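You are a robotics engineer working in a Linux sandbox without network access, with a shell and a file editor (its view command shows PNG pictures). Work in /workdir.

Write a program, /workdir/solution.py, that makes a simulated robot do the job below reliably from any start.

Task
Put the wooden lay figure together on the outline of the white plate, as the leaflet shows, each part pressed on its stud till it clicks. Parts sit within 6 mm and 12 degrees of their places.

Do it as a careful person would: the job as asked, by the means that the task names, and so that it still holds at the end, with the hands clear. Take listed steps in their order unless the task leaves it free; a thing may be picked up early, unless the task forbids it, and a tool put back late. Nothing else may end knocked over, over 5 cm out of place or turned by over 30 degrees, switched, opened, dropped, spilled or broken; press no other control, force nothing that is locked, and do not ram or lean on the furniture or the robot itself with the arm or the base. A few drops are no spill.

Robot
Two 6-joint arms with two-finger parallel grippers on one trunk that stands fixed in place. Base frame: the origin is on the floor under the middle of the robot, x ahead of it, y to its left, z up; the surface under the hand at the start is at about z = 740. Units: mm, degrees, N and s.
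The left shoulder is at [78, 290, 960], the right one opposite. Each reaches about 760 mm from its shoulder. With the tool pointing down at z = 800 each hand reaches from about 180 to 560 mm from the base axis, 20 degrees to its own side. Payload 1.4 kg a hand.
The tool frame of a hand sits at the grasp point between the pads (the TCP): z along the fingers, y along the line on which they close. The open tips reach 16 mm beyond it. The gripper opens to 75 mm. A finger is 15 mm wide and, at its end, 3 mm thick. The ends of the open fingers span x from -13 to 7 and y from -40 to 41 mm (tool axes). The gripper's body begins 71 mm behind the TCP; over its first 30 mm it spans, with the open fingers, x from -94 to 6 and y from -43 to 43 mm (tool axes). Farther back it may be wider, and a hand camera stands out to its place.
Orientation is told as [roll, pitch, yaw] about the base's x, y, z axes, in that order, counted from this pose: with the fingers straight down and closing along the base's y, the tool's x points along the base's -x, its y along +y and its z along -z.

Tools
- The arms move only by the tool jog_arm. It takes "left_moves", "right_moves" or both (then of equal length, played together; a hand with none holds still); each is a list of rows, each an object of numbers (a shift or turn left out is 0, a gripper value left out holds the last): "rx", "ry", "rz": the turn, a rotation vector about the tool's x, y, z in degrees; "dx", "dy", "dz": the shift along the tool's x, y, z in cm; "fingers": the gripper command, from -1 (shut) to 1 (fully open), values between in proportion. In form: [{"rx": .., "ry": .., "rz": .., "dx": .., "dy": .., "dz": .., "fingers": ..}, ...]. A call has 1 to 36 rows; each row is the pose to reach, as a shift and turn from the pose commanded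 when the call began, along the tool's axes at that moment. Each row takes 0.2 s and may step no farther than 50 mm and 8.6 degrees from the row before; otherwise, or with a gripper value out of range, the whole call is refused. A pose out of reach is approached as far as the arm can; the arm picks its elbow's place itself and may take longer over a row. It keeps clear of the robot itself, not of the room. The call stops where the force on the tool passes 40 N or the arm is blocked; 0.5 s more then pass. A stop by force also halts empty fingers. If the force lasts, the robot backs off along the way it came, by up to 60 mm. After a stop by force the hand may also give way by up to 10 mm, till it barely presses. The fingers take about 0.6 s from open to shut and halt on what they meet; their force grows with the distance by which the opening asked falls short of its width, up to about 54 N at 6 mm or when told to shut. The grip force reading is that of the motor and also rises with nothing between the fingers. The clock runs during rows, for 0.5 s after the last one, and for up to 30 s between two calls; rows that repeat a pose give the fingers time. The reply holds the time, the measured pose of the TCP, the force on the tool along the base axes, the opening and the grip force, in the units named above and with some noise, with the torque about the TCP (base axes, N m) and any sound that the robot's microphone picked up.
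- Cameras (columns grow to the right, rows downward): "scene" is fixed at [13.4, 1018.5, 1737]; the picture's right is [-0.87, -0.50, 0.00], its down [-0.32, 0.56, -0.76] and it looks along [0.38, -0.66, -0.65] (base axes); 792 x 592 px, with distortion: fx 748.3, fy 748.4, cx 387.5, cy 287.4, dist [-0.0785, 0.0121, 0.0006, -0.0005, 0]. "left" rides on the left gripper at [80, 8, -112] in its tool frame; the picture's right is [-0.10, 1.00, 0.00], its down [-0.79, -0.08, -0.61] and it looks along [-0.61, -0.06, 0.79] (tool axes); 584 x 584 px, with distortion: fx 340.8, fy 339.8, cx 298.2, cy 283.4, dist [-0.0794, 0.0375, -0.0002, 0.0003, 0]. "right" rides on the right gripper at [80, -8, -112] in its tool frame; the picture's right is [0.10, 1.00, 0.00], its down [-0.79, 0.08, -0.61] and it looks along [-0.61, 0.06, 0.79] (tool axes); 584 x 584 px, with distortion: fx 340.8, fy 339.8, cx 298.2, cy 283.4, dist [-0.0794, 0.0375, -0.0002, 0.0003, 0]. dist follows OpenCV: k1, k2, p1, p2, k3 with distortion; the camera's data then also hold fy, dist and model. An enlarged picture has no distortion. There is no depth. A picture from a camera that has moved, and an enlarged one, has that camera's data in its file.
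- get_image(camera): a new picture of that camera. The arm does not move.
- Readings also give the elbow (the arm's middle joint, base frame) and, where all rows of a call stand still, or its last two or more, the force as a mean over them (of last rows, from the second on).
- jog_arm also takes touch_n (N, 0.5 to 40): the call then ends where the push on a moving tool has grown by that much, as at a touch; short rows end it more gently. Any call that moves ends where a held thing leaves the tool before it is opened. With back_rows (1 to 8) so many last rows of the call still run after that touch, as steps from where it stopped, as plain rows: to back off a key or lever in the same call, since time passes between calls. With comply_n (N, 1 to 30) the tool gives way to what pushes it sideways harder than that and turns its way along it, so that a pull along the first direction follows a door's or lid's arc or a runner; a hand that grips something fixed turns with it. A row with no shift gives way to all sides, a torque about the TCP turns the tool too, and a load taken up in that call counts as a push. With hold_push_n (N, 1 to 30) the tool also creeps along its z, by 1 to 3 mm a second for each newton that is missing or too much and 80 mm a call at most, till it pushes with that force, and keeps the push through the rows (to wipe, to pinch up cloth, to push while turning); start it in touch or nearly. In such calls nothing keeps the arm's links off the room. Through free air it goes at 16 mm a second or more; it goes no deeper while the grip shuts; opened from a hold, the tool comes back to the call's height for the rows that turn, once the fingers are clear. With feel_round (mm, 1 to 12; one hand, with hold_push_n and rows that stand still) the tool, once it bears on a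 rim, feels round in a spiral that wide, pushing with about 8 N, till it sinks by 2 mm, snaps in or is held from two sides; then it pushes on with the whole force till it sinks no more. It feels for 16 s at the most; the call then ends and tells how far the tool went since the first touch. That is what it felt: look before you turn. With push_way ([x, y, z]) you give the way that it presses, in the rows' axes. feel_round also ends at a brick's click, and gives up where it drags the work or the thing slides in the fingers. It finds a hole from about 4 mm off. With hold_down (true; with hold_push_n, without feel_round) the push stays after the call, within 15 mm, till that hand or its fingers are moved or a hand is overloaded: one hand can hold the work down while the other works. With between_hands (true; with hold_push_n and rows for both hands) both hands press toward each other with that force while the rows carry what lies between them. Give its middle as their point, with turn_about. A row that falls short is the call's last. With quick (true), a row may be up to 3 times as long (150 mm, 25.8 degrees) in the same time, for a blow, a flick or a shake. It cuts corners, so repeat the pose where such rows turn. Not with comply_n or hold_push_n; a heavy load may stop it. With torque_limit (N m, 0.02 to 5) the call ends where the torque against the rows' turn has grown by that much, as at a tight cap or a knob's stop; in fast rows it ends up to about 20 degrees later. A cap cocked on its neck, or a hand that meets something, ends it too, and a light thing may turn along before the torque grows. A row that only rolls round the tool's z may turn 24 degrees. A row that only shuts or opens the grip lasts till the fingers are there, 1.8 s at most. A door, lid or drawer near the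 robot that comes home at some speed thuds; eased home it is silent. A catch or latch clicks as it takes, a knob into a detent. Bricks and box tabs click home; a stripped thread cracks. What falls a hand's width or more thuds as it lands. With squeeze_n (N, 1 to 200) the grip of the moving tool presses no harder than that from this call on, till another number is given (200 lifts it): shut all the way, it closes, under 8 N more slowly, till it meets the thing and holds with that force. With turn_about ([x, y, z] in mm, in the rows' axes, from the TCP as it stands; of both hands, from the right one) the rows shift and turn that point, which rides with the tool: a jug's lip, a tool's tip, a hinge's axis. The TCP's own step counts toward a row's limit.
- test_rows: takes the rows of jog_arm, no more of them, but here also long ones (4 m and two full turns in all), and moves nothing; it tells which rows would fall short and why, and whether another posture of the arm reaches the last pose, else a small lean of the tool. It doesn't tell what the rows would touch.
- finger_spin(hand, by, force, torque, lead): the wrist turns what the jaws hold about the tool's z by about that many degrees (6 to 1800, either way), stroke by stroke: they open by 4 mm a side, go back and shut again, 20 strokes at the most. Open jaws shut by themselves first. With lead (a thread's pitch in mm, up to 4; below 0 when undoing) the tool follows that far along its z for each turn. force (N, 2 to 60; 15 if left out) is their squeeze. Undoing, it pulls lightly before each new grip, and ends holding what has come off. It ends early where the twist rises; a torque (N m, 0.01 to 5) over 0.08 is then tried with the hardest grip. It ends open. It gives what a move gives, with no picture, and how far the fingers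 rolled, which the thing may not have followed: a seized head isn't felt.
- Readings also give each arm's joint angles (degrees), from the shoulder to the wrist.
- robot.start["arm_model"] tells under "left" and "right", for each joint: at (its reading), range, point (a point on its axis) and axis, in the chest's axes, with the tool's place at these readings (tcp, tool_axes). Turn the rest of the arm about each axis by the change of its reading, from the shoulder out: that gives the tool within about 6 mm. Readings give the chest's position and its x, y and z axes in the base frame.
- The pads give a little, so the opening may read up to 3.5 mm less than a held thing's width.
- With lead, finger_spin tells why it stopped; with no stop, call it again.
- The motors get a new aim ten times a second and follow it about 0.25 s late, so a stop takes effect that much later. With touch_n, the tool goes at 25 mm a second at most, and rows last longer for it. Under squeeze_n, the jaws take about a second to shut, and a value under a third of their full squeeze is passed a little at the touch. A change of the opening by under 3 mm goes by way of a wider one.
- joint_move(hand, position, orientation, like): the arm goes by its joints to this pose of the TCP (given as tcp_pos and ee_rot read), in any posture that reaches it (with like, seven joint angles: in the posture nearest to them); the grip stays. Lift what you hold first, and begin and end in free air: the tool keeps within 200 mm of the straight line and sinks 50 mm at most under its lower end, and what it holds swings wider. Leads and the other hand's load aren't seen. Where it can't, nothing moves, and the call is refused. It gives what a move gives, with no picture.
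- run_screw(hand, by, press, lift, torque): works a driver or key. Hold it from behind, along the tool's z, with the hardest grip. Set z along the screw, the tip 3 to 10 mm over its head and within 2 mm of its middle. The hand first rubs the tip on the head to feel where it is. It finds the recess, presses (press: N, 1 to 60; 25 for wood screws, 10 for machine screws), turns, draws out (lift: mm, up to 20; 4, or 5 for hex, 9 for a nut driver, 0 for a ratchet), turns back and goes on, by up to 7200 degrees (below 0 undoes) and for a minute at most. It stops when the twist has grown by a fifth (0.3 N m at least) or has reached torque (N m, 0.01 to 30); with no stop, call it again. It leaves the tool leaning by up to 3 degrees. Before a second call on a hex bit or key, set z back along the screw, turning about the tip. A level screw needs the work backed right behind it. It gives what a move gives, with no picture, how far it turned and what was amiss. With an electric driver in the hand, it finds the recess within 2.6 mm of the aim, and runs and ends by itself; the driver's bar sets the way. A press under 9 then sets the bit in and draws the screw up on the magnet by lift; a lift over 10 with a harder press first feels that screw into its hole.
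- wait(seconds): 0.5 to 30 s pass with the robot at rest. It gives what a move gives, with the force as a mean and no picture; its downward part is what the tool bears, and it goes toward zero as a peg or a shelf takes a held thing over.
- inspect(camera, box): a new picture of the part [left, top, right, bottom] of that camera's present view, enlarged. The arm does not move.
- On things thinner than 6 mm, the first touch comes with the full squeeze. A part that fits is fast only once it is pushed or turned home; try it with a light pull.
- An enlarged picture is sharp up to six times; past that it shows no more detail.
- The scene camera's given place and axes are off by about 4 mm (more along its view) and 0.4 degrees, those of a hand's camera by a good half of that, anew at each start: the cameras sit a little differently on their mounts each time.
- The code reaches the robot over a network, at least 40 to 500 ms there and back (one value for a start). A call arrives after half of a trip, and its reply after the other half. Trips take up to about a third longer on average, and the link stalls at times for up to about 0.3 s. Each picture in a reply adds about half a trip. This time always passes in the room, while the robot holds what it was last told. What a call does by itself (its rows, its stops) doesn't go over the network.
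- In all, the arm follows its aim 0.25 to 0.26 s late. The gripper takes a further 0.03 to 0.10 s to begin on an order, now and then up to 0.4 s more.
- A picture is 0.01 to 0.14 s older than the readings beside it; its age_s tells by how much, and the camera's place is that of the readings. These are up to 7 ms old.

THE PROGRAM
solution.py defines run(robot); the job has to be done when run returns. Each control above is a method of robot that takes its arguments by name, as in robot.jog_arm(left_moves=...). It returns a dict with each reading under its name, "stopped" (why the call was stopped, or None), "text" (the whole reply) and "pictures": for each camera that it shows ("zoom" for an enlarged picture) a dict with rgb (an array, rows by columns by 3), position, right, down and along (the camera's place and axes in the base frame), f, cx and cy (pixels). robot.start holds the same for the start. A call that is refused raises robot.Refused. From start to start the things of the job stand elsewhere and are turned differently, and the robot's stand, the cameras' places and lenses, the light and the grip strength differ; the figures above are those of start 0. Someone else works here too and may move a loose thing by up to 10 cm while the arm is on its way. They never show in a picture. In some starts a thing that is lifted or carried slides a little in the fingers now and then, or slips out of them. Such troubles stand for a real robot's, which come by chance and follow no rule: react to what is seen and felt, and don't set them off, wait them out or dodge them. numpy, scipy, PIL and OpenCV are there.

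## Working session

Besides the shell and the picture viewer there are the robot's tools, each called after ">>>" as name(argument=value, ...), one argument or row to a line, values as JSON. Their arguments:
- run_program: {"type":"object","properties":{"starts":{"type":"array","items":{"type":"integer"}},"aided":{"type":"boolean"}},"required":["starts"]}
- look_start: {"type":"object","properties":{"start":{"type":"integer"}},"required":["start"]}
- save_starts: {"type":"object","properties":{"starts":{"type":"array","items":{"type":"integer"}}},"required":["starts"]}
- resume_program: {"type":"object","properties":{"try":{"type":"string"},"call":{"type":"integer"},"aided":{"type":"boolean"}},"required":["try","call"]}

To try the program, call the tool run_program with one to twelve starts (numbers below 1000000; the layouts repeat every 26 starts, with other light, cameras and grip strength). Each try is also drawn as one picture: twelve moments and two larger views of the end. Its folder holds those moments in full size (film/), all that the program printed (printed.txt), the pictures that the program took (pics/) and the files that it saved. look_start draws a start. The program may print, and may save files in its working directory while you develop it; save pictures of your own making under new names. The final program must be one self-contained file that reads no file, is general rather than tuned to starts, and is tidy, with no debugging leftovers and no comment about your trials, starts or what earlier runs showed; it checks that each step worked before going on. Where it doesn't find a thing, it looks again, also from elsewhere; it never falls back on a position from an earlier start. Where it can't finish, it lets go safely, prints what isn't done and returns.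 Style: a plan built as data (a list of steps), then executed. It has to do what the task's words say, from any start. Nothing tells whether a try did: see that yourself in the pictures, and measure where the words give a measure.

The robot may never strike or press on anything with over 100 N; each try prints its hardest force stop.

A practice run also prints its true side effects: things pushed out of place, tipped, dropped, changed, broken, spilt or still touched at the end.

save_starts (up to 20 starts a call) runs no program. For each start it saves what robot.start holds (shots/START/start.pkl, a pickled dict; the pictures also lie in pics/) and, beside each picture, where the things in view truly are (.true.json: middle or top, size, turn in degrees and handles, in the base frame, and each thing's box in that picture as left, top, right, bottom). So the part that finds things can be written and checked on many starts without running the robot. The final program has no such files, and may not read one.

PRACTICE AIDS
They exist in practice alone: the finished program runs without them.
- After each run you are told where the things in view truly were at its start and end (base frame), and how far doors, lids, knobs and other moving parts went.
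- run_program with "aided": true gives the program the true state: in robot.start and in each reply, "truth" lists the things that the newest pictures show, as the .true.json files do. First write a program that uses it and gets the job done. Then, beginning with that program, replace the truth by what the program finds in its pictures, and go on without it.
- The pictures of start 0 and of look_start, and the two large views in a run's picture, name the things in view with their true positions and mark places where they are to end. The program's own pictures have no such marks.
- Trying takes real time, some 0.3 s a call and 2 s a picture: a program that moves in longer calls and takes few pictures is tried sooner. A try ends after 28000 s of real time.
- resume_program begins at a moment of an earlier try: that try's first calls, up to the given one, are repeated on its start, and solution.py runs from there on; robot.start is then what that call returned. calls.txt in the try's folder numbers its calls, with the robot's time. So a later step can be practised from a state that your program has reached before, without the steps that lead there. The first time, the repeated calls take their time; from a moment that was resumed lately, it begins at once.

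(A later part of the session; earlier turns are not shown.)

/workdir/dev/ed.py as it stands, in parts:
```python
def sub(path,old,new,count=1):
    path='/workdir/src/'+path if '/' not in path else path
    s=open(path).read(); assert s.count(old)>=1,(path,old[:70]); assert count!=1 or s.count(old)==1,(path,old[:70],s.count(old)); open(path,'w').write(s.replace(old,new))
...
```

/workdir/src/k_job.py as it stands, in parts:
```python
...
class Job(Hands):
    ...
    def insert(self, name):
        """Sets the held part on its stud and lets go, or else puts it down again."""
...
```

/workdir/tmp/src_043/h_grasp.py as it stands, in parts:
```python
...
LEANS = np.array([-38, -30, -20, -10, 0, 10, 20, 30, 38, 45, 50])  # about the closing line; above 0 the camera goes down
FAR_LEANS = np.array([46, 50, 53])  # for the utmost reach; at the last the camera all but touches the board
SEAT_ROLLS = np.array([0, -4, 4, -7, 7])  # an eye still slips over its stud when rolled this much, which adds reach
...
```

```bash
cd /workdir && cut -c1-330 runs/046_start153/log.txt; cat dev/load.py
```

```text
[181    1] STEP 3 probe []
[184    8] DOWN 0 model lowest [ 522.7 -455.2  768.1] optical centre [ 552.4 -441.   786. ] tip z 788.9 lean 58.0 aim-read [ 0.2 -0.2 -0.3 -0.1 -0.5 -1.8] F [0.  0.  0.8]
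[185    9] DOWN 1 model lowest [ 522.5 -455.6  765.3] optical centre [ 552.2 -441.4  783.2] tip z 786.1 lean 58.0 aim-read [ 0.2 -0.2 -0.3  0.1 -0.1 -1. ] F [-2.5  1.3  0.9]
[186    9] DOWN 2 model lowest [ 523.  -454.7  764.1] optical centre [ 552.6 -440.5  782. ] tip z 785.1 lean 58.1 aim-read [ 0.3 -0.1 -0.3 -0.3 -1.  -2. ] F [-0.3  0.2  1.2]
[187   10] DOWN 3 model lowest [ 522.2 -455.1  761.9] optical centre [ 551.8 -440.9  779.8] tip z 782.7 lean 58.0 aim-read [ 0.2 -0.2 -0.3  0.5 -0.6 -1.6] F [-0.3 -0.5  0.9]
[188   11] DOWN 4 model lowest [ 521.6 -455.1  759.3] optical centre [ 551.3 -440.9  777.1] tip z 779.7 lean 57.9 aim-read [ 0.2 -0.3 -0.3  1.  -0.6 -0.7] F [-1.4 -0.1  0.7]
[189   12] DOWN 5 model lowest [ 521.9 -455.3  758.3] optical centre [ 551.6 -441.2  776.2] tip z 779.1 lean 58.0 aim-read [ 0.2 -0.2 -0.2  0.8 -0.1 -2. ] F [-0.7 -1.2  0.5]
[190   13] DOWN 6 model lowest [ 521.4 -455.2  755.8] optical centre [ 551.1 -441.1  773.6] tip z 776.2 lean 57.9 aim-read [ 0.2 -0.3 -0.2  1.4 -0.2 -1.2] F [-0.2  0.4  0.8]
[191   14] DOWN 7 model lowest [ 521.6 -454.8  753.7] optical centre [ 551.2 -440.6  771.6] tip z 774.5 lean 58.0 aim-read [ 0.2 -0.2 -0.3  1.2 -0.9 -1.4] F [ 0.9 -0.6  0.4]
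[192   15] DOWN 8 model lowest [ 521.2 -455.5  752.1] optical centre [ 550.9 -441.4  770. ] tip z 772.9 lean 58.0 aim-read [ 0.2 -0.2 -0.2  1.6  0.2 -1.8] F [-1.6  0.8  1.7]
[193   16] DOWN 9 model lowest [ 521.6 -454.7  749.1] optical centre [ 551.3 -440.6  766.9] tip z 769.3 lean 57.8 aim-read [ 0.2 -0.4 -0.3  1.2 -0.8 -0.3] F [-2.5  0.9  1.6]
[194   16] DOWN 10 model lowest [ 522.1 -455.9  747.8] optical centre [ 551.7 -441.8  765.7] tip z 768.6 lean 58.0 aim-read [ 0.2 -0.2 -0.2  0.8  0.6 -1.5] F [-0.6  0.   0.7]
[195   17] DOWN 11 model lowest [ 521.8 -455.6  746.9] optical centre [ 551.4 -441.5  764.8] tip z 767.7 lean 58.0 aim-read [ 0.2 -0.2 -0.2  1.1  0.3 -2.6] F [ 0.8 -0.2  1. ]
[196   18] DOWN 12 model lowest [ 521.5 -455.2  744.7] optical centre [ 551.1 -441.1  762.6] tip z 765.5 lean 58.0 aim-read [ 0.2 -0.2 -0.2  1.4 -0.1 -2.4] F [ 0.6 -0.4  0.7]
[197   19] DOWN 13 model lowest [ 521.2 -455.5  742.4] optical centre [ 550.9 -441.5  760.2] tip z 762.6 lean 57.8 aim-read [ 0.2 -0.4 -0.2  1.6  0.3 -1.6] F [-2.2  0.   1.5]
[198   21] DOWN 14 model lowest [ 521.2 -455.   741.6] optical centre [ 550.9 -440.9  759.4] tip z 761.8 lean 57.8 aim-read [ 0.2 -0.4 -0.3  1.6 -0.5 -2.8] F [-3.1  0.7  3.9]
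[199   23] DOWN 15 model lowest [ 521.  -455.   741.1] optical centre [ 550.7 -440.9  758.8] tip z 761.0 lean 57.7 aim-read [ 0.2 -0.5 -0.3  1.9 -0.5 -4. ] F [-4.2  1.4  7.9]
[202   26] OUT 0 stretch read 503.5 aim 504.8 [ 718.3 -421.9  797.6] [-11.1  73.8   0.   39.4  19.4  88.2   1.7] F [-2.6  0.8  0.8]
[203   27] OUT 1 stretch read 505.5 aim 506.3 [ 720.5 -422.9  797.6] [-11.1  74.9   0.   37.2  20.5  88.2   1.7] F [-2.8  0.4  0.4]
[204   27] OUT 2 stretch read 507.1 aim 507.7 [ 722.1 -422.8  797.9] [-11.1  75.8   0.   35.3  21.4  88.2   1.7] F [-2.4  0.   0.2]
[205   28] OUT 3 stretch read 508.3 aim 509.2 [ 723.3 -423.   798. ] [-11.1  76.4   0.   34.   22.1  88.2   1.7] F [-2.4 -0.9  0.2]
[206   29] OUT 4 stretch read 510.2 aim 510.7 [ 724.5 -423.7  796. ] [-11.1  77.9   0.   31.2  23.6  88.2   1.7] F [-4.9  0.6  1. ]
[207   30] OUT 5 stretch read 511.5 aim 512.2 [ 725.7 -423.8  797.1] [-11.1  78.8   0.   29.3  24.6  88.2   1.7] F [ 1.5 -1.3 -0.5]
[208   30] OUT 6 stretch read 513.2 aim 513.7 [ 725.5 -424.   793.2] [-11.1  80.8   0.   25.8  26.8  88.2   1.7] F [ 4.2 -0.8  0.2]
[209   31] OUT 7 stretch read 514.2 aim 515.2 [ 726.2 -424.   792.3] [-11.1  81.8   0.   23.7  27.9  88.2   1.7] F [ 1.9 -0.2 -0.3]
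[210   32] OUT 8 stretch read 515.5 aim 516.7 [ 726.9 -423.8  791.1] [-11.1  84.3   0.   18.9  30.5  88.2   1.7] F [ 2.6  0.1 -1.1]
[211   32] OUT 9 stretch read 515.8 aim 518.2 [ 726.8 -423.9  790.4] [-11.1  84.2   0.   19.2  30.3  88.2   1.7] F [ 2.5 -0.9 -1.2]
   !! call 212 t 326.5 ['right hand out of reach, approached as far as the arm can: row 1 (row 1: the arm is stretched; short by 4.0 mm and 0.0 degrees)']
[213   33] IN 0 stretch read 509.2 aim 513.7 [ 727.8 -424.6  804.1] [-11.1  76.8   0.   32.6  22.   88.2   1.7] F [-3.   1.1  0.4]
[214   35] IN 1 stretch read 503.5 aim 507.8 [ 718.2 -422.1  792.5] [-11.1  74.4   0.   39.3  19.   88.2   1.7] F [-2.2  0.8 -0.4]
[215   35] IN 2 stretch read 497.2 aim 501.8 [ 708.5 -420.9  789.1] [-11.1  71.6   0.   45.   17.1  88.2   1.7] F [-0.8  0.8  0.6]
[216   36] IN 3 stretch read 492.5 aim 495.8 [ 705.3 -420.7  793.6] [-11.2  69.4   0.   48.8  15.   88.2   1.6] F [ 2.7 -0.4 -0.6]
import glob,os
os.environ.setdefault('OMP_NUM_THREADS','1'); os.environ.setdefault('OPENBLAS_NUM_THREADS','1')
for _f in sorted(glob.glob('/workdir/src/*.py')): exec(compile(open(_f).read(),_f,'exec'))
import pickle,time
def overlay(view,items,scale=1.0,crop=None):
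    im=cv2.resize(view.rgb[:,:,::-1],None,fx=scale,fy=scale,interpolation=cv2.INTER_CUBIC if scale>1 else cv2.INTER_AREA)
    for group,T,*o in items:
        c=view.outline(group,T,o[0] if o else ())
        for u,k in zip((view.project(apply(T,c.points))+.5)*scale-.5,c.kinds):
            cv2.circle(im,(int(u[0]*16),int(u[1]*16)),10,[(0,255,0),(255,0,0),(0,0,255),(255,0,255)][int(k)],-1,cv2.LINE_AA,4)
    return im
def montage(ims,cols,path,size=None):
    size=size or ims[0].shape[1::-1]
    ims=[cv2.resize(i,size,interpolation=cv2.INTER_AREA) for i in ims]
    while len(ims)%cols: ims.append(np.zeros_like(ims[0]))
    cv2.imwrite(path,np.vstack([np.hstack(ims[i:i+cols]) for i in range(0,len(ims),cols)]))
I4=np.eye(4)
```

```bash
cd /workdir && cat dev/ed.py && python - <<'E'
import sys; sys.path.insert(0,'dev')
from ed import *
sub('h_grasp',"FAR_LEANS = np.array([46, 50, 53])  # for the utmost reach; at the last the camera all but touches the board",
"FAR_LEANS = np.array([46, 50, 53, 54.5])  # for the utmost reach; at the last the camera all but touches the board")
E
grep -n "FAR_LEANS" src/*
```

```text
def sub(path,old,new,count=1):
    path='/workdir/src/'+path if '/' not in path else path
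    s=open(path).read(); assert s.count(old)>=1,(path,old[:70]); assert count!=1 or s.count(old)==1,(path,old[:70],s.count(old)); open(path,'w').write(s.replace(old,new))
def between(path,a,b,new):
    path='/workdir/src/'+path if '/' not in path else path
    s=open(path).read(); assert s.count(a)==1,(path,a,s.count(a)); i=s.index(a); j=s.index(b,i+1) if b else len(s); open(path,'w').write(s[:i]+new+s[j:])
src/h_grasp.py:9:FAR_LEANS = np.array([46, 50, 53])  # for the utmost reach; at the last the camera all but touches the board
src/h_grasp.py:103:        ways = [*product((0, 180), LEANS), *far * [*product((-10, 0, 10, 170, 180, 190), FAR_LEANS)]]Traceback (most recent call last):
  File "<stdin>", line 3, in <module>
  File "/workdir/dev/ed.py", line 3, in sub
    s=open(path).read(); assert s.count(old)>=1,(path,old[:70]); assert count!=1 or s.count(old)==1,(path,old[:70],s.count(old)); open(path,'w').write(s.replace(old,new))
      ~~~~^^^^^^
FileNotFoundError: [Errno 2] No such file or directory: '/workdir/src/h_grasp'
```

```bash
cd /workdir && ls && cat dev/ed.py && cat src/h_grasp.py
```

```text
dev
old
pics
runs
shots
solution.py
src
start0
tmp
def sub(path,old,new,count=1):
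    path='/workdir/src/'+path if '/' not in path else path
    s=open(path).read(); assert s.count(old)>=1,(path,old[:70]); assert count!=1 or s.count(old)==1,(path,old[:70],s.count(old)); open(path,'w').write(s.replace(old,new))
def between(path,a,b,new):
    path='/workdir/src/'+path if '/' not in path else path
    s=open(path).read(); assert s.count(a)==1,(path,a,s.count(a)); i=s.index(a); j=s.index(b,i+1) if b else len(s); open(path,'w').write(s[:i]+new+s[j:])


# ------------------------------------------------------------------------------------------- choosing grasps

ROOMS = np.array([0, 1, 2, 3.5, 5, 8])  # free room round the fingers
ROOM_COST = np.array([np.inf, 6, 2.5, 1, .3, 0])
GAPS = np.array([2.5, 4.5, 8])  # between each finger and the part when the gripper is opened for it
LEANS = np.array([-38, -30, -20, -10, 0, 10, 20, 30, 38, 45, 50])  # about the closing line; above 0 the camera goes down
FAR_LEANS = np.array([46, 50, 53])  # for the utmost reach; at the last the camera all but touches the board
SEAT_ROLLS = np.array([0, -4, 4, -7, 7])  # an eye still slips over its stud when rolled this much, which adds reach
REGRASP_COST = 7.
AWKWARD = 16.  # a part whose best grasp costs more is first slid to a better place
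OVERTURNED = 42.  # a part that is tilted by more is turned upright by passing it from hand to hand
MEETING_ROOM = (330, -70, 860), (450, 70, 990)  # corners of the space in which the hands meet


class Relief:
    """The heights of things, mm by mm, and how much room points have above them."""

    def __init__(self, low, high, floor):
        self.low = np.array(low)
        self.heights = np.full((np.array(high) - self.low)[::-1], floor, np.float32)

    def cells(self, points):
        columns, rows = np.moveaxis((points[..., :2] - self.low + .5).astype(int), -1, 0)
        return rows.clip(0, self.heights.shape[0] - 1), columns.clip(0, self.heights.shape[1] - 1)

    def add_slab(self, corners):
        mask = cv2.fillConvexPoly(np.zeros(self.heights.shape, np.uint8), np.c_[self.cells(corners)[::-1]].astype(np.int32), 1)
        np.maximum(self.heights, corners[0, 2], out=self.heights, where=mask > 0)

    def add(self, shape, T):
        points = apply(T, shape.skin)
        np.maximum.at(self.heights, self.cells(points), points[:, 2].astype(np.float32))

    @cached_property
    def widened(self):
        return [cv2.dilate(self.heights, disc(room)) for room in ROOMS[1:]]

    def sunk(self, points):
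        """For each set of points, how far it would have to rise to be clear."""
        return (self.heights[self.cells(points)] - points[..., 2]).max(-1)

    def room(self, points, above=1.2):
        """For each set of points, which of ROOMS is free round all of them."""
        cells = self.cells(points)
        return sum((points[..., 2] - above > heights[cells]).all(-1) for heights in self.widened)


def relief_of(bench, plate, things):
    relief = Relief(*ROOM_CORNERS, bench.backdrop)
    for T, low, high, z in ((bench.frame, bench.low, bench.high, BOARD_TOP - PLATE_TOP), (plate, *PLATE_CORNERS[::2], 0)):
        relief.add_slab(apply(T, np.array([[*low, z], [high[0], low[1], z], [*high, z], [low[0], high[1], z]])))
    for shape, T in things:
        relief.add(shape, T)
    return relief


def pinch(at, yaw, lean, depth=4.5):
    """The tool with its lowest tip at the height of a point, and so many mm of the end of its pads centred on it."""
    R = turn(yaw * Z) @ turn(-lean * Y) @ DOWN
    edges = np.array([[FINGER[0, 1], 0, FINGER[0, 0]], [FINGER[1, 1], 0, FINGER[1, 0]], [FINGER[1, 2], 0, FINGER[1, 0]],
                      [FINGER[0, 2], 0, FINGER[0, 0]]], float)
    rim = along(edges, .5)[0] @ R.T
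    end = rim[rim[:, 2] < rim[:, 2].min() + depth]
    return pose(R, np.array(at) - [*(end[:, :2].min(0) + end[:, :2].max(0)) / 2, end[:, 2].min()])


@dataclass
class Grasps:
    T: np.ndarray  # the tool in the part's frame
    width: np.ndarray
    cost: np.ndarray
    seat_cost: np.ndarray  # on top of that, for seating the part with this grasp
    room: np.ndarray  # that the part itself leaves, for each of GAPS

    def __getitem__(self, k):
        return Grasps(*(field[k] for field in vars(self).values()))

    def points(self, T, gaps=GAPS):
        """Points of the gripper for each grasp and each of the gaps, with the part at the pose T."""
        shares = np.minimum((self.width[:, None] + 2 * gaps) / FULL_OPENING, 1)[..., None, None]
        return apply((T @ self.T)[:, None], gripper_points(0) + shares * (gripper_points(FULL_OPENING) - gripper_points(0)))

    @staticmethod
    def of(shape, rows, T=HERE, floor=0.):
        """Grasps from rows of pose, width and costs, on a shape that lies at the pose T."""
        own = Relief(T[:2, 3].astype(int) - 160, T[:2, 3].astype(int) + 160, floor)
        own.add(shape, T)
        grasps = Grasps(*map(np.array, zip(*rows)), None)
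        return replace(grasps, room=own.room(grasps.points(T)))

    @staticmethod
    def held(load, shorts):
        """A grasp as it has turned out, with the part let go so much short of its place."""
        grasps = Grasps.of(load.part, [(shifted(load.tool, short * Z), load.width + 1.5, short, load.seat_cost) for short in shorts])
        grasps.room[:] = [2, 3, 3]
        return grasps

    @staticmethod
    def at(shape, sites, T=HERE, floor=0., far=False):
        """The grasps that the shape leaves room for.  A site: point, yaw, width, cost and cost for seating."""
        ways = [*product((0, 180), LEANS), *far * [*product((-10, 0, 10, 170, 180, 190), FAR_LEANS)]]
        rows = [(inv(T) @ pinch(at, yaw + way, lean), width, cost + (lean / 30) ** 2 + (way % 180 > 0),
                 seat + (max(lean - 15, 0) / 9) ** 2) for at, yaw, width, cost, seat in sites for way, lean in ways]
        grasps = Grasps.of(shape, rows, T, floor)
        return grasps[grasps.room.max(1) > 0]

    def rate(self, arm, T, relief, tight=False):
        """The cost of each grasp on the part at the pose T, and the opening to come with; if tight, with nothing to spare."""
        cost, opening = reach_cost(arm.slack(T @ self.T) + 2.5 * tight) + 10 * tight, np.zeros(len(self.T))
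        k = np.flatnonzero(np.isfinite(cost))
        points = self[k].points(T, np.r_[-1, GAPS])
        rooms = np.minimum(relief.room(points[:, 1:], 0 if tight else 1.2), self.room[k])
        cost[k] += ROOM_COST[rooms.max(1)] + 10 * (relief.room(points[:, 0], 0) == 0)  # the fingers would pinch a neighbour too
        opening[k] = np.minimum(self.width[k] + 2 * GAPS[rooms.argmax(1)], FULL_OPENING)
        return cost, opening

    def rate_seat(self, arm, T, relief, spare=2.):
        """The cost of seating the part at the pose T with each grasp, the roll to do it at, and the opening to let go with."""
        seats = np.array([T @ seat_roll(roll) for roll in SEAT_ROLLS])
        tools = seats[:, None] @ self.T
        costs = 2 * reach_cost(np.minimum(arm.slack(tools), arm.slack(shifted(tools, 20 * Z))) - spare)
        costs += (SEAT_ROLLS[:, None] / 2.5) ** 2
        best, cost, rooms = costs.argmin(0), costs.min(0) + self.seat_cost, np.zeros((len(self.T), 2), int)
        k = np.flatnonzero(np.isfinite(cost))
        rooms[k] = relief.room(self[k].points(seats[best[k]], GAPS[:2]))
        return cost + .7 * ROOM_COST[rooms[:, 0]], SEAT_ROLLS[best], self.width + 2 * np.where(rooms[:, 1] > 1, GAPS[1], GAPS[0])

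    def rate_beside(self, held, width):
        """The cost of each grasp while the other gripper, that wide, holds the part at the pose held."""
        opening = round(width + 2 * GAPS[1])
        points = self.points(HERE)[:, 1]
        coming = np.concatenate([points, points - 15 * self.T[:, None, :3, 2]], 1)
        room = outside_gripper(apply(inv(held), coming), opening)
        for own in np.unique(self.width[room > 2].round()):
            k = np.flatnonzero((self.width.round() == own) & (room > 2))
            room[k] = np.minimum(room[k], outside_gripper(apply(inv(self.T[k]) @ held, gripper_points(opening)), own + 2 * GAPS[1]))
        return np.where(room > 2, self.cost + ROOM_COST[self.room[:, 1]] + (8 - room).clip(0), np.inf)


def seat_roll(roll):
    return turned_about(EYE_BOTTOM * Z, turn(roll * X))


def reach_cost(slack):
    return np.where(slack > 2.5, (17 - slack).clip(0) ** 2 / 25, np.inf)


@lru_cache(maxsize=None)
def grasps_of(part, far=False):
    """Where an upright part can be held: across its body, by its eye, a lug or a stud, or lengthwise."""
    never, sites = np.inf, []
    if part.kind == "pelvis":
        sites += [((6, 0, z), 0, 54, extra, 0) for z, extra in ((3.5, 0), (7, 1))]
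        sites += [((6, 0, 4), yaw, 56, 6, never) for yaw in (-18, 18)]
        sites += [((-2.5, y, 9.3), 90, 35, 5, never) for y in (-10, 0, 10)]
    else:
        xs, widths = part.plan[:8:-1].T
        slopes = np.abs(np.gradient(widths, xs))
        for k in {widths[:7].argmax(), *(i for i in (2, 4, 6) if slopes[i] < .22)}:
            width = 2 * np.interp(xs[k] + np.array([-4, 0, 4]), xs, widths).max()
            sites += [((xs[k], 0, z), 0, width, 8 * slopes[k] + extra, xs[k] / 25) for z, extra in ((3, 0), (6, 1.2), (9, 4))]
        k = widths[:7].argmax()
        sites += [((xs[k], 0, 3.5), yaw, 2 * widths[k] + 1, 6, never) for yaw in (-20, 20)]
        sites += [((0, 0, 9.4), yaw, 2 * LUG_RADIUS, 2 + abs(yaw) / 20, .5) for yaw in (-30, -15, 0, 15, 30)]
        sites += [((0, 0, 10.8), yaw, 2 * LUG_RADIUS, 7 + abs(yaw) / 20, 2) for yaw in (-20, 0, 20)]  # for beside a step
        end = part.length + LUG_RADIUS * bool(part.studs)
        if end + LUG_RADIUS < 62 and len(part.studs) < 2:
            sites += [(((end - LUG_RADIUS) / 2, 0, z), 90 + yaw, end + LUG_RADIUS, cost + abs(yaw) / 4, never)
                      for yaw in (-12, 0, 12) for z, cost in ((3, 3), (9.4, 6))[:2 - len(part.studs)]]
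    for x, y, _ in part.studs:
        towards = np.degrees(np.arctan2(y, x - part.middle[0]))
        sites += [((x, y, 2.6), towards + yaw, 2 * LUG_RADIUS, 3 + abs(yaw) / 20, never) for yaw in (-30, 0, 30)]
        sites += [((x, y, z), towards + yaw, 2 * STUD_RADIUS, cost, never) for yaw in range(-90, 90, 30)
                  for z, cost in ((9.2, 6), (10.6, 8))[:1 + far]]
    return Grasps.at(part, sites, far=far)


def grasps_overturned(part, T, far):
    """Grasps from above on a part that lies on its side or its back: across its body, its eye or a lug, or lengthwise."""
    points, sites = apply(T, part.skin), []
    floor, first, last = points[:, 2].min(), part.plan[:, 0].min(), part.plan[:, 0].max()
    body = [[x, 0, 8.5] for x in np.linspace(first, last, 7)[2:6]]
    ends = [[x, y, 4] for x, y, _ in part.studs] + [[0, 0, 11.5]] * (part.kind != "pelvis")
    ways, tries = [way for way in T[:3, 1:3].T if abs(way[2]) < .8], []  # tries: the closing line, the place, its skew and a cost
    for way in ways[:1] if abs(T[2, 0]) < .3 else ways:
        tries += [(way, place, 0, 0) for place in body] + [(way, place, 0, 2) for place in ends]
        tries += [(way, body[1], skew, 6) for skew in (-22, 22)]
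    if abs(T[2, 0]) < .3 and len(part.studs) < 2:
        tries += [(T[:3, 0], [part.middle[0], 0, z], skew, 3 + abs(skew) / 4) for z in ([7.6] if part.studs else [9, 12])
                  for skew in (-12, 0, 12)]
    for way, place, skew, cost in tries:
        x, y, z = apply(T, place)
        yaw, top = np.degrees(np.arctan2(way[1], way[0])) - 90, points[norm(points[:, :2] - [x, y], axis=1) < 6, 2].max()
        frame = level_pose(x, y, max(floor + 3.5, z - 6, top - 18), yaw)
        local = apply(inv(frame), points)
        across = local[(np.abs(local[:, 0]) < 7) & (local[:, 2] > 0), 1]
        if np.ptp(across) < 64:
            sites.append((apply(frame, Y * (across.min() + across.max()) / 2), yaw + skew, np.ptp(across), cost, np.inf))
    return Grasps.at(part, sites, T, floor, far)


def beyond_easy_reach(part, T):
    return max(norm(np.abs(apply(T, part.middle)[:2]) - [60, 300]) - 580, 0)


def grasps_for(part, T):
    far = bool(beyond_easy_reach(part, T) > 50)
    return grasps_of(part, far) if tilt(T) < OVERTURNED else grasps_overturned(part, T, far)


def upwards(T):
    """The way from which a part at this pose is approached."""
    return T[:3, 2] if tilt(T) < OVERTURNED else Z


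def pushed(part, T, at, way):
    """The poses that a part passes through while a point of it is pushed along the way."""
    poses = [T]
    for _ in range(5):
        point = apply(poses[-1], at)
        lever = point - apply(poses[-1], part.middle)
        angle = np.degrees(np.cross(lever, way / 5)[2] / (lever @ lever + part.radius ** 2 / 3))
        poses.append(shifted(turned_about(point, turn(angle * Z)) @ poses[-1], way / 5))
    return np.array(poses[1:])


def slides_for(part, T, arms, bench, plate, around):
    """Pushes that would make a part easier to grasp: their costs, the part's point to push and the way.

    around is the relief without the part.  A part goes up a step only where it rests on its edge already.
    """
    grasps, corners, found = grasps_for(part, T), apply(T, part.corners), []
    levels = bench.level(corners, plate)
    on_edge = ((levels > levels.min()) & (np.abs(bench.outside(corners, plate)).min(0) > 2) & (corners[:, 2] > levels - 4)).any()
    ways = np.multiply.outer([20, 35, 70], turn(np.outer(np.arange(0, 360, 30), Z)) @ X).reshape(-1, 3)
    for aside, way in product((0, -.5, .5), ways):
        at = part.middle + aside * part.radius * X
        poses = pushed(part, T, at, way)
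        on_way, end = apply(poses, part.corners[::2]), poses[-1]
        climbs, flat = (bench.level(on_way, plate) - on_way[..., 2]).max() > 5, bench.flat_under(on_way[-1], plate, 3)
        if apply(inv(bench.frame), on_way[-1])[:, 1].min() < bench.low[1] + 10 or climbs and not on_edge:
            continue
        if flat and tilt(T) < OVERTURNED:
            end = level_pose(*end[:3, 3], heading(end))
        end = bench.rested(part, end, plate)
        ends = [turned_about(apply(end, part.middle), turn(angle * Z)) @ end for angle in (-25, 0, 25)]
        cost = np.mean([min(25, *((grasps.cost + grasps.rate(arm, P, around)[0]).min() for arm in arms)) for P in ends])
        distance = beyond_easy_reach(part, end)
        if cost < 20 or distance < beyond_easy_reach(part, T) - 8:
            blocked = (around.heights[around.cells(on_way)] - np.maximum(bench.level(on_way, plate), on_way[..., 2])).max() > 5
            found.append((cost + distance / 10 + norm(way) / 30 + 3 * abs(aside) + 2 * climbs + 12 * blocked + 6 * ~flat, at, way))
    return sorted(found, key=lambda f: f[0])


def pusher(arm, point, top, way, around, relief):
    """The cost and the pose from which the shut fingers best push a point of a part, which is that high, along the way."""
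    bearing = np.degrees(np.arctan2(point[1] - 300 * SIDE[arm.hand], point[0] - 60))
    veer, lean, spin, behind = (a.reshape(-1, 1) for a in np.meshgrid(
        [-30, -15, 0, 15, 30], [0, 20, 35, 45, 50, 55], [-108, -90, -45, 0, 45, 90, 108], np.arange(6, 60, 3)))
    R = turn((bearing + veer) * Z) @ turn(-lean * Y) @ turn(spin * Z) @ DOWN
    tools = pose(R, point - behind * unit(way) - R @ (FINGER_TIP * Z))
    k = np.flatnonzero(arm.slack(tools) > 0)
    tools, points = tools[k], apply(tools[k], gripper_points(0))
    others = np.max([around.sunk(points + share * way) for share in np.linspace(0, 1, 7)], axis=0) + 4
    rise = np.maximum(relief.sunk(points) + 1, others)[:, None] * Z
    meets = relief.sunk(points + rise[:, None] + 10 * unit(way)) > 2
    hook = np.minimum(top - apply(tools, FINGER_TIP * Z)[:, 2] - rise[:, 2], 10)
    slack = np.min([arm.slack(shifted(tools, rise + by)) for by in (0 * Z, 30 * Z, way)], axis=0)
    costs = reach_cost(slack) + 1.5 * (10 - hook) + (lean / 30 + np.abs(spin) / 90 + np.abs(veer) / 30 + behind / 40)[k, 0]
    options = zip(np.where(meets & (hook > 2), costs, np.inf), shifted(tools, rise))
    return min(options, key=lambda option: option[0], default=(np.inf, None))


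def apart(arm, tool):
    """Where a hand comes from to meet the other one."""
    return shifted(tool @ pose(p=-70 * Z), 60 * SIDE[arm.hand] * Y)


def meeting(part, giver, held, width, taker):
    """How a part that is held so can best be passed on: the cost, the part's pose and the taker's grasp."""
    def cost_for(arm, tools):
        wrist = SIDE[arm.hand] * apply(tools, [-HAND_OFFSET, 0, -HAND_LENGTH])[:, 1]
        costs, k = np.full(len(tools), np.inf), np.flatnonzero(wrist > 70)
        low = apply(tools[k], gripper_points(FULL_OPENING)[::3])[..., 2].min(1)
        slack = np.minimum(arm.slack(tools[k]), arm.slack(apart(arm, tools[k])))
        costs[k] = np.where(low > PLATE_TOP + 45, reach_cost(.7 * slack) + (170 - wrist[k]).clip(0) / 40, np.inf)
        return costs

    turns = Rotation.random(6000, random_state=0).as_matrix()
    poses = pose(turns, np.random.default_rng(0).uniform(*MEETING_ROOM, (len(turns), 3)) - turns @ part.middle)
    giving = cost_for(giver, poses @ held)
    poses, giving = poses[np.isfinite(giving)], giving[np.isfinite(giving)]
    grasps = grasps_of(part)
    beside = grasps.rate_beside(held, width)
    best = np.argsort(beside)[:80]
    costs = giving + np.array([cost_for(taker, poses @ grasps.T[k]) + beside[k] for k in best])
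    k, i = np.unravel_index(costs.argmin(), costs.shape)
    return costs[k, i], poses[i], grasps[best[k]]


def free_spots(part, bench, plate, things, keep_free=None):
    """Poses in which the part could lie flat and clear of the rest, and a cost for each.

    With keep_free, a later pose of the plate, they are off the plate and off its way there.
    """
    taken = Relief(*ROOM_CORNERS, 0)
    for shape, T in [(PLATE, plate)] + things:
        taken.add(shape, T)
    for share in np.linspace(0, 1, 4) if keep_free is not None else ():
        taken.add_slab(apply(blend(plate, keep_free, share), np.c_[PLATE_CORNERS, np.zeros(4)]))
    distance = cv2.distanceTransform((taken.heights == 0).astype(np.uint8), cv2.DIST_L2, 3)
    middles = bench.grid(np.arange(bench.low[0] - 110, bench.high[0] + 110, 21.), np.arange(bench.low[1] + 15, bench.high[1] - 10, 17.),
                         PLATE_TOP).reshape(-1, 3)
    middles = middles[distance[taken.cells(middles)] > 20]
    turns = turn(np.outer(np.arange(0, 360, 22.5), Z))
    poses = pose(turns, middles[:, None] - turns @ (part.middle * [1, 1, 0])).reshape(-1, 4, 4)
    flat = part.corners[:, :2]
    rim = apply(poses, along(np.c_[flat[ConvexHull(flat).vertices[::4]]] @ np.eye(2, 3), 12)[0])
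    room = distance[taken.cells(rim)].min(1)
    inland = apply(inv(bench.frame), rim)[..., 1].min(1) - bench.low[1]
    good = (room > 13) & bench.flat_under(rim, plate, 7) & (inland > 5)
    poses[:, 2, 3] = bench.level(rim[:, 0], plate)
    return poses[good], ((32 - room).clip(0) / 8 + (50 - inland).clip(0) / 30)[good]


def best_spot(spots, relief, first, second):
    """The cheapest spot to put a part on with one of the first grasps, for taking it up with one of the second.

    Each of the two is a list of arm, grasps and their costs.  Gives the total cost, the spot, and the first
    grasp as its arm, index and opening.
    """
    poses, bound = spots[0], spots[1].copy()
    for choices in (first, second) if second else (first,):
        bound += np.min([(costs + reach_cost(arm.slack(poses[:, None] @ grasps.T))).min(1) for arm, grasps, costs in choices], axis=0)
    best = np.inf, None, None
    for k in np.argsort(bound)[:120]:
        if bound[k] >= best[0] - .3:
            break
        total, chosen = spots[1][k], []
        for choices in (first, second) if second else (first,):
            rated = [(arm, costs, *grasps.rate(arm, poses[k], relief)) for arm, grasps, costs in choices]
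            arm, costs, extra, opening = min(rated, key=lambda r: (r[1] + r[2]).min())
            i = (costs + extra).argmin()
            total += costs[i] + extra[i]
            chosen.append((arm, i, opening[i]))
        if total < best[0]:
            best = total, poses[k], chosen[0]
    return best


def shortlist(arms, grasps, costs, most=36):
    """For each arm that has any, its cheapest grasps with their costs."""
    picks = [np.argsort(c)[:min(most, np.isfinite(c).sum())] for c in costs]
    return [(arm, grasps[k], c[k]) for arm, c, k in zip(arms, costs, picks) if len(k)]
```

```bash
cd /workdir && cat src/j_hands.py && cat tmp/far.py
```

```text
# ------------------------------------------------------------------------------------------ handling the parts

HOVER = 36.  # over a grasp, from where the part is looked at once more


class Hands(World):
    """Takes parts up, passes them from hand to hand and puts them down."""

    def __init__(self, robot):
        super().__init__(robot)
        self.misses = []  # names and tool poses, in the part's frame, of grasps that came to nothing
        self.pushes = []  # names, points and ways of the slides so far

    def seat_of(self, name):
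        """The part's place in the plate's frame: its eye on the stud as that stands, its far end on the outline."""
        part = PARTS[name]
        if part.parent not in self.placed:
            return part.seat
        eye = apply(self.placed[part.parent] @ inv(PARTS[part.parent].seat), part.seat[:3, 3])
        way = apply(part.seat, part.length * X) - eye
        return level_pose(*eye[:2], 0, np.degrees(np.arctan2(way[1], way[0])))

    def seat_costs(self, name, grasps, later=None):
        """For each arm, the cost of seating the part with each grasp; later is the plate's pose by then."""
        plate, relief = self.plate, None
        if later is not None:
            before = list(PARTS.values())[:list(PARTS).index(name)]
            plate, relief = later, relief_of(self.bench, later, [(part, later @ part.seat) for part in before])
        relief = relief or self.relief(name)
        return [grasps.rate_seat(arm, plate @ self.seat_of(name), relief)[0] for arm in self.arms]

    def grasp_costs(self, name, grasps, T):
        """For each arm, the cost of each grasp on the part as it lies, and the opening to come with."""
        relief = self.relief(name)
        shy = sum(12 * (np.abs(grasps.T - G)[:, :3].max(1) < [.4, .4, .4, 6]).all(1) for n, G in self.misses if n == name)
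        approachable = [arm.slack(shifted(T @ grasps.T, HOVER * upwards(T))) > 0 for arm in self.arms]
        for tight in (False, True):
            costs, openings = np.swapaxes([grasps.rate(arm, T, relief, tight) for arm in self.arms], 0, 1)
            costs = np.where(approachable, costs + grasps.cost + shy, np.inf)
            if np.isfinite(costs).any():
                break
        return costs, openings

    def put_down_plan(self, name, first, later=None, strays=()):
        """The best spot to put a part on with one of the first grasps, with a view to seating it from there."""
        part, relief = PARTS[name], self.relief(name)
        grasps = grasps_of(part)
        second = shortlist(self.arms, grasps, [grasps.cost + c for c in self.seat_costs(name, grasps, later)])
        poses, costs = free_spots(part, self.bench, self.plate, self.things(name), later)
        for stray in strays:
            costs = costs + 50 * (norm(apply(poses, part.middle) - stray, axis=1) < part.radius + 50)
        plan = best_spot((poses, costs), relief, first, second)
        if plan[1] is None:
            cost, *rest = best_spot((poses, costs + np.abs(poses[:, 1, 3]) / 40), relief, first, None)
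            plan = cost + 100, *rest
        return plan

    def pick_plan(self, name, later=None):
        """The arm, the grasp and the opening to take a part up with, and whether to seat it with that grasp."""
        part, T = PARTS[name], self.loose[name]
        upright, grasps = tilt(T) < OVERTURNED, grasps_for(part, T)
        costs, openings = self.grasp_costs(name, grasps, T)
        if not np.isfinite(costs).any():
            self.search(name, apply(T, part.middle))
            raise Setback(f"there is no way to grasp the {name}")
        onward = np.full(costs.shape, np.inf)
        if not upright:
            untried = costs.copy()
            for _ in range(8):
                a, k = np.unravel_index(untried.argmin(), costs.shape)
                if untried[a, k] + 4 < (costs + onward).min():
                    onward[a, k] = min(meeting(part, self.arms[a], grasps.T[k], grasps.width[k], self.arms[1 - a])[0], 50)
                untried[a, (np.abs(grasps.T - grasps.T[k])[:, :3].max(1) < [.3, .3, .3, 14]).all(1)] = np.inf
        elif later is None:
            onward[:] = self.seat_costs(name, grasps)
        a, k = np.unravel_index((costs + onward).argmin(), costs.shape)
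        direct = costs[a, k] + onward[a, k]
        if upright and direct > REGRASP_COST + 4:
            cost, _, chosen = self.put_down_plan(name, shortlist(self.arms, grasps, costs), later)
            if cost + REGRASP_COST < direct:
                a = self.arms.index(chosen[0])
                k = np.argsort(costs[a])[chosen[1]]
                return self.arms[a], grasps[k], openings[a, k], False
            if not np.isfinite(direct):
                raise Setback(f"there is nowhere to put the {name}")
        return self.arms[a], grasps[k], openings[a, k], upright

    def slide_plan(self, name):
        """For a part that is awkward to grasp: the arm and its pose, the part's point and the way to push it along."""
        part, T = PARTS[name], self.loose[name]
        least, best = self.grasp_costs(name, grasps_for(part, T), T)[0].min(), None
        if least < AWKWARD:
            return None
        around, relief, top = self.relief(name), self.relief(), apply(T, part.corners)[:, 2].max()
        for (cost, at, way), arm in product(slides_for(part, T, self.arms, self.bench, self.plate, around), self.arms):
            cost += sum(5 for n, other_at, other_way in self.pushes if n == name and norm(other_at - at) + 20 * norm(
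                unit(other_way) - unit(way)) < 11)
            if cost < least:
                effort, tool = pusher(arm, apply(T, at), top, way, around, relief)
                if cost + effort / 2 < least:
                    least, best = cost + effort / 2, (arm, tool, at, way)
        return best

    def slide(self, name, arm, tool, at, way):
        """Rakes a part along the table with the shut fingers, and finds it again."""
        part, T = PARTS[name], self.loose[name]
        self.travel(arm, shifted(tool, 30 * Z), 0)
        seen = self.refit(arm.look_at(apply(T, part.corners), 40), name, T, 15)
        if seen is None:
            self.search(name, apply(T, part.middle))
            if gap(self.loose[name], T)[0] > 10:
                return
        else:
            tool = shifted(tool, apply(seen, at) - apply(T, at))
        self.pushes.append((name, at, way))
        for height in (16, 8, 0, 0):
            arm.line(shifted(tool, height * Z), pace=6)
        for share in (.3, .6, 1):
            arm.line(shifted(tool, share * way), pace=4)
        arm.nudge(40 * Z - 8 * unit(way), pace=10)
        self.misses = [miss for miss in self.misses if miss[0] != name]
        self.search(name, apply(pushed(part, T, at, way)[-1], part.middle))

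    def close_on(self, arm, name, T, grasp, opening):
        """Comes down on a part that has just been seen at the pose T and shuts the fingers on it."""
        target, up = T @ grasp.T, upwards(T)
        arm.line(shifted(target, 24 * up), shifted(target, 20 * up), pace=8)
        arm.settle(shifted(target, 20 * up), np.clip((opening - grasp.width) / 8, .7, 1.6), FINGER_TIP * Z, 3)
        for _ in range(2):
            miss = apply(target, FINGER_TIP * Z) - apply(arm.tool, FINGER_TIP * Z)
            if norm(miss) < 1.5 or not arm.nudge(miss * (1 if norm(miss) > 10 else .7), pace=6):
                break
        short = (arm.tool[:3, 3] - target[:3, 3]) @ up
        if short < 3.5:
            arm.grip(0)
            if max(grasp.width - 7, 1.5) < arm.width < grasp.width + 5:
                return
            arm.grip(opening)
        self.misses.append((name, grasp.T))
        arm.nudge(35 * up)
        raise Setback(f"the grasp on the {name} missed")

    def pick(self, name, later=None):
        """Takes a part up, the right way up, and tells whether the grasp was chosen for seating it."""
        part = PARTS[name]
        for k in range(6):
            if name not in self.loose:
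                self.search(name, self.plate[:3, 3])
            if plan := self.slide_plan(name):
                self.slide(name, *plan)
                continue
            arm, grasp, opening, direct = self.pick_plan(name, later)
            T = self.loose[name]
            self.misses.append((name, grasp.T))  # stays if the arm doesn't get there
            self.travel(arm, shifted(T @ grasp.T, HOVER * upwards(T)), opening)
            self.misses.pop()
            seen = self.refit(arm.look_at(apply(T, part.corners), 30), name, T, 10)
            if seen is None:
                self.search(name, apply(T, part.middle))
                if gap(self.loose[name], T)[0] < 10:
                    self.misses.append((name, grasp.T))
                continue
            self.loose[name] = seen
            if gap(seen @ grasp.T, T @ grasp.T)[0] < 7 and gap(seen, T)[1] < 8 + k:
                break
        else:
            raise Setback(f"the {name} doesn't show clearly")
        self.close_on(arm, name, seen, grasp, opening)
        tool = inv(self.loose.pop(name)) @ arm.tool
        aside = (apply(grasp.T, FINGER_TIP * Z) - apply(tool, FINGER_TIP * Z)) @ tool[:3, 1]  # the fingers centre the part
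        self.load = Load(part, shifted(tool, aside * tool[:3, 1]), arm.width, grasp.seat_cost)
        pops = self.sounds.count("pop")
        arm.nudge(32 * Z, pace=12)
        if not self.look_at_load(arm)[1] or self.sounds.count("pop") > pops:
            self.misses.append((name, grasp.T))
            arm.nudge(-30 * Z, pace=12)
            self.let_go(arm, opening, seen)
            raise Setback(f"the {name} doesn't come up on its own")
        if tilt(seen) >= OVERTURNED:
            self.hand_over(arm)
        return direct

    def look_at_load(self, arm, also=(), margin=30):
        """Makes sure that the load is still there; gives a view of it and of further points, and whether it shows."""
        part = self.load.part
        if arm.width < max(self.load.width - 6, 1.5):
            self.load = None
            self.search(part.name, np.array([*arm.tool[:2, 3], BOARD_TOP]))
            raise Setback(f"the {part.name} slipped out of the fingers")
        view = arm.look_at(np.vstack([apply(self.load.at(arm), part.corners), *also]), margin)
        return view, self.refit_load(arm, view)

    def carry(self, arm, T, height):
        """Brings the load over the pose T and gives a view from there."""
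        try:
            self.travel(arm, shifted(T @ self.load.tool, height * Z))
        finally:
            view, _ = self.look_at_load(arm, [apply(T, self.load.part.corners)] * bool(height), 50)
        return view

    def hand_over(self, giver):
        """Passes the load to the other hand, which takes it from its upper side."""
        part, taker = self.load.part, self.arms[giver is self.arms[0]]
        cost, T, grasp = meeting(part, giver, self.load.tool, giver.width + 2, taker)
        if not np.isfinite(cost):
            raise Setback(f"the {part.name} can't be passed to the other hand")
        self.carry(giver, T, 0)
        T, empty = self.load.at(giver), taker
        opening, self.busy = grasp.width + 2 * GAPS[1], taker
        try:
            self.travel(taker, apart(taker, T @ grasp.T), opening)
            for back, reach in ((45, 70), (26, 30)):
                taker.line(T @ grasp.T @ pose(p=-back * Z), pace=20)
                view = taker.look_at(apply(T, part.corners), 40)
                fit = view.search([(part, HERE)], T, (3, 3, 3, 8, 8, 8), reach, .6,
                                  others=[(gripper_shape(round(giver.width)), T @ self.load.tool)])
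                T = fit.T if fit.share > .4 else T
            if fit.share <= .4:
                raise Setback(f"the {part.name} doesn't show to the other hand")
            for back in (24, 0):
                taker.line(T @ grasp.T @ pose(p=-back * Z), pace=6)
                taker.nudge(.7 * (apply(T @ grasp.T, (FINGER_TIP - back) * Z) - apply(taker.tool, FINGER_TIP * Z)))
            taker.grip(0)
            if not max(grasp.width - 7, 1.5) < taker.width < grasp.width + 5:
                raise Setback(f"the other hand missed the {part.name}")
            self.load, empty = Load(part, inv(T) @ taker.tool, taker.width, grasp.seat_cost), giver
        finally:
            empty.grip(empty.width + 2 * GAPS[1])
            empty.line(empty.tool @ pose(p=-45 * Z), apart(empty, empty.tool), pace=15)
            self.park(empty)
            self.busy = taker if empty is giver else giver
        self.look_at_load(taker)

    def let_go(self, arm, opening, T):
        """Opens, backs off and notes that the part lies about at T."""
        self.loose[self.load.part.name], self.load = T, None
        arm.grip(opening)
        arm.nudge(38 * Z, pace=12)

    def put_down(self, later=None):
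        """Lays the load flat on a free spot from which it can be taken up for seating."""
        arm, part, strays = self.busy, self.load.part, []
        for _ in range(3):
            held = Grasps.held(self.load, (0, 1.5, 3, 5, 7))
            _, spot, chosen = self.put_down_plan(part.name, [(arm, held, held.cost)], later, strays)
            if spot is None:
                return self.unload()
            outline = apply(spot, part.corners)[:, :2]
            found = [s for s in self.spots_in(self.carry(arm, spot, 32)) if norm(outline - s[:2], axis=1).min() < 20]
            if not found:
                break
            strays += found
        target = shifted(spot @ self.load.tool, held.cost[chosen[1]] * Z)
        arm.line(shifted(target, 10 * Z), shifted(target, -1.5 * Z), pace=8)
        T = self.load.at(arm)
        self.let_go(arm, chosen[2], level_pose(*T[:2, 3], spot[2, 3], heading(T)))
        seen = self.refit(arm.look_at(apply(spot, part.corners), 30), part.name, self.loose[part.name], 8)
        if seen is None:
            self.search(part.name, apply(spot, part.middle))
        else:
            self.loose[part.name] = seen

    def unload(self):
        """Lays the load down in whatever attitude it has with the fingers pointing down."""
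        arm, part = self.busy, self.load.part
        spots, costs = free_spots(part, self.bench, self.plate, self.things())
        points = np.vstack([gripper_points(FULL_OPENING), apply(inv(self.load.tool), part.corners)])
        tools = spots @ pose(DOWN, [*part.middle[:2], points[:, 2].max() + 2])
        costs = 3 * costs + reach_cost(arm.slack(tools) - 10) + norm(tools[:, :2, 3] - WORK_POINT[:2], axis=1) / 100
        tool = tools[(costs + np.minimum(reach_cost(arm.slack(tools @ pose(turn(180 * Z)))), 6)).argmin()]  # either way round
        self.travel(arm, shifted(tool, 30 * Z))
        arm.line(tool, pace=8)
        self.let_go(arm, self.load.width + 2 * GAPS[2], self.load.at(arm))
        self.search(part.name, tool[:3, 3])

    def free_hands(self):
        """Lays down what is still held, flat if it is held from above."""
        if self.load and tilt(self.load.tool) > 180 - OVERTURNED - 20:
            with suppress(Setback):
                self.put_down()
        if self.load:
            self.unload()
import sys; sys.path.insert(0,'/workdir/dev')
from aid import *
import pickle,glob
def job_of(path):
    st,i,n=pickle.load(open(path,'rb')); job=Job.__new__(Job); vars(job).update(st)
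    job.belief=Belief(); vars(job.belief).update(st['belief'])
    job.bench=Bench.__new__(Bench); vars(job.bench).update(st['bench']); job.arms=[]
    for d in st['arms']:
        a=Arm.__new__(Arm); vars(a).update(d); a.belief,a.sounds=job.belief,job.sounds; job.arms.append(a)
    job.busy=None
    return job
if __name__=='__main__':
  for path in ['runs/044_start153/ck/03_0180.pkl','runs/044_start127/ck/03_0180.pkl']+glob.glob('runs/041_start49/ck/03*')+glob.glob('runs/040_start75/ck/03*'):
    job=job_of(path); name='wooden pelvis'; T=job.loose[name]; part=PARTS[name]; arm=job.arms[1]
    print(path,T[:3,3],heading(T),'stud',apply(T,part.studs[0]),'board edge off',job.bench.outside(apply(T,part.studs[0]),job.plate)[0],'fault',job.belief.state[30:54])
    g=grasps_for(part,T); rel=job.relief(name); c,o=g.rate(arm,T,rel); ct,_=g.rate(arm,T,rel,True)
    sl=arm.slack(T@g.T); tips=apply(g.T,[1.2,0,16]); lean=np.degrees(np.arcsin(-g.T[:,2,0])); yaw=np.degrees(np.arctan2(g.T[:,1,2],g.T[:,0,2]))
    rooms=rel.room(g.points(T))
    for k in np.argsort(-sl)[:10]:
        rd=arm.reading_for(T@g.T[k])
        print('  tip',tips[k],'lean %.0f yaw %.0f w %.1f slack %.1f stretch %.1f own'%(lean[k],yaw[k],g.width[k],sl[k],joints_for('right',rd)[1]),g.room[k],'rel',rooms[k],'sunk %.1f'%rel.sunk(g[k:k+1].points(T)[0,0]),'cost %.1f %.1f'%(c[k]+g.cost[k],ct[k]+g.cost[k]))
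```

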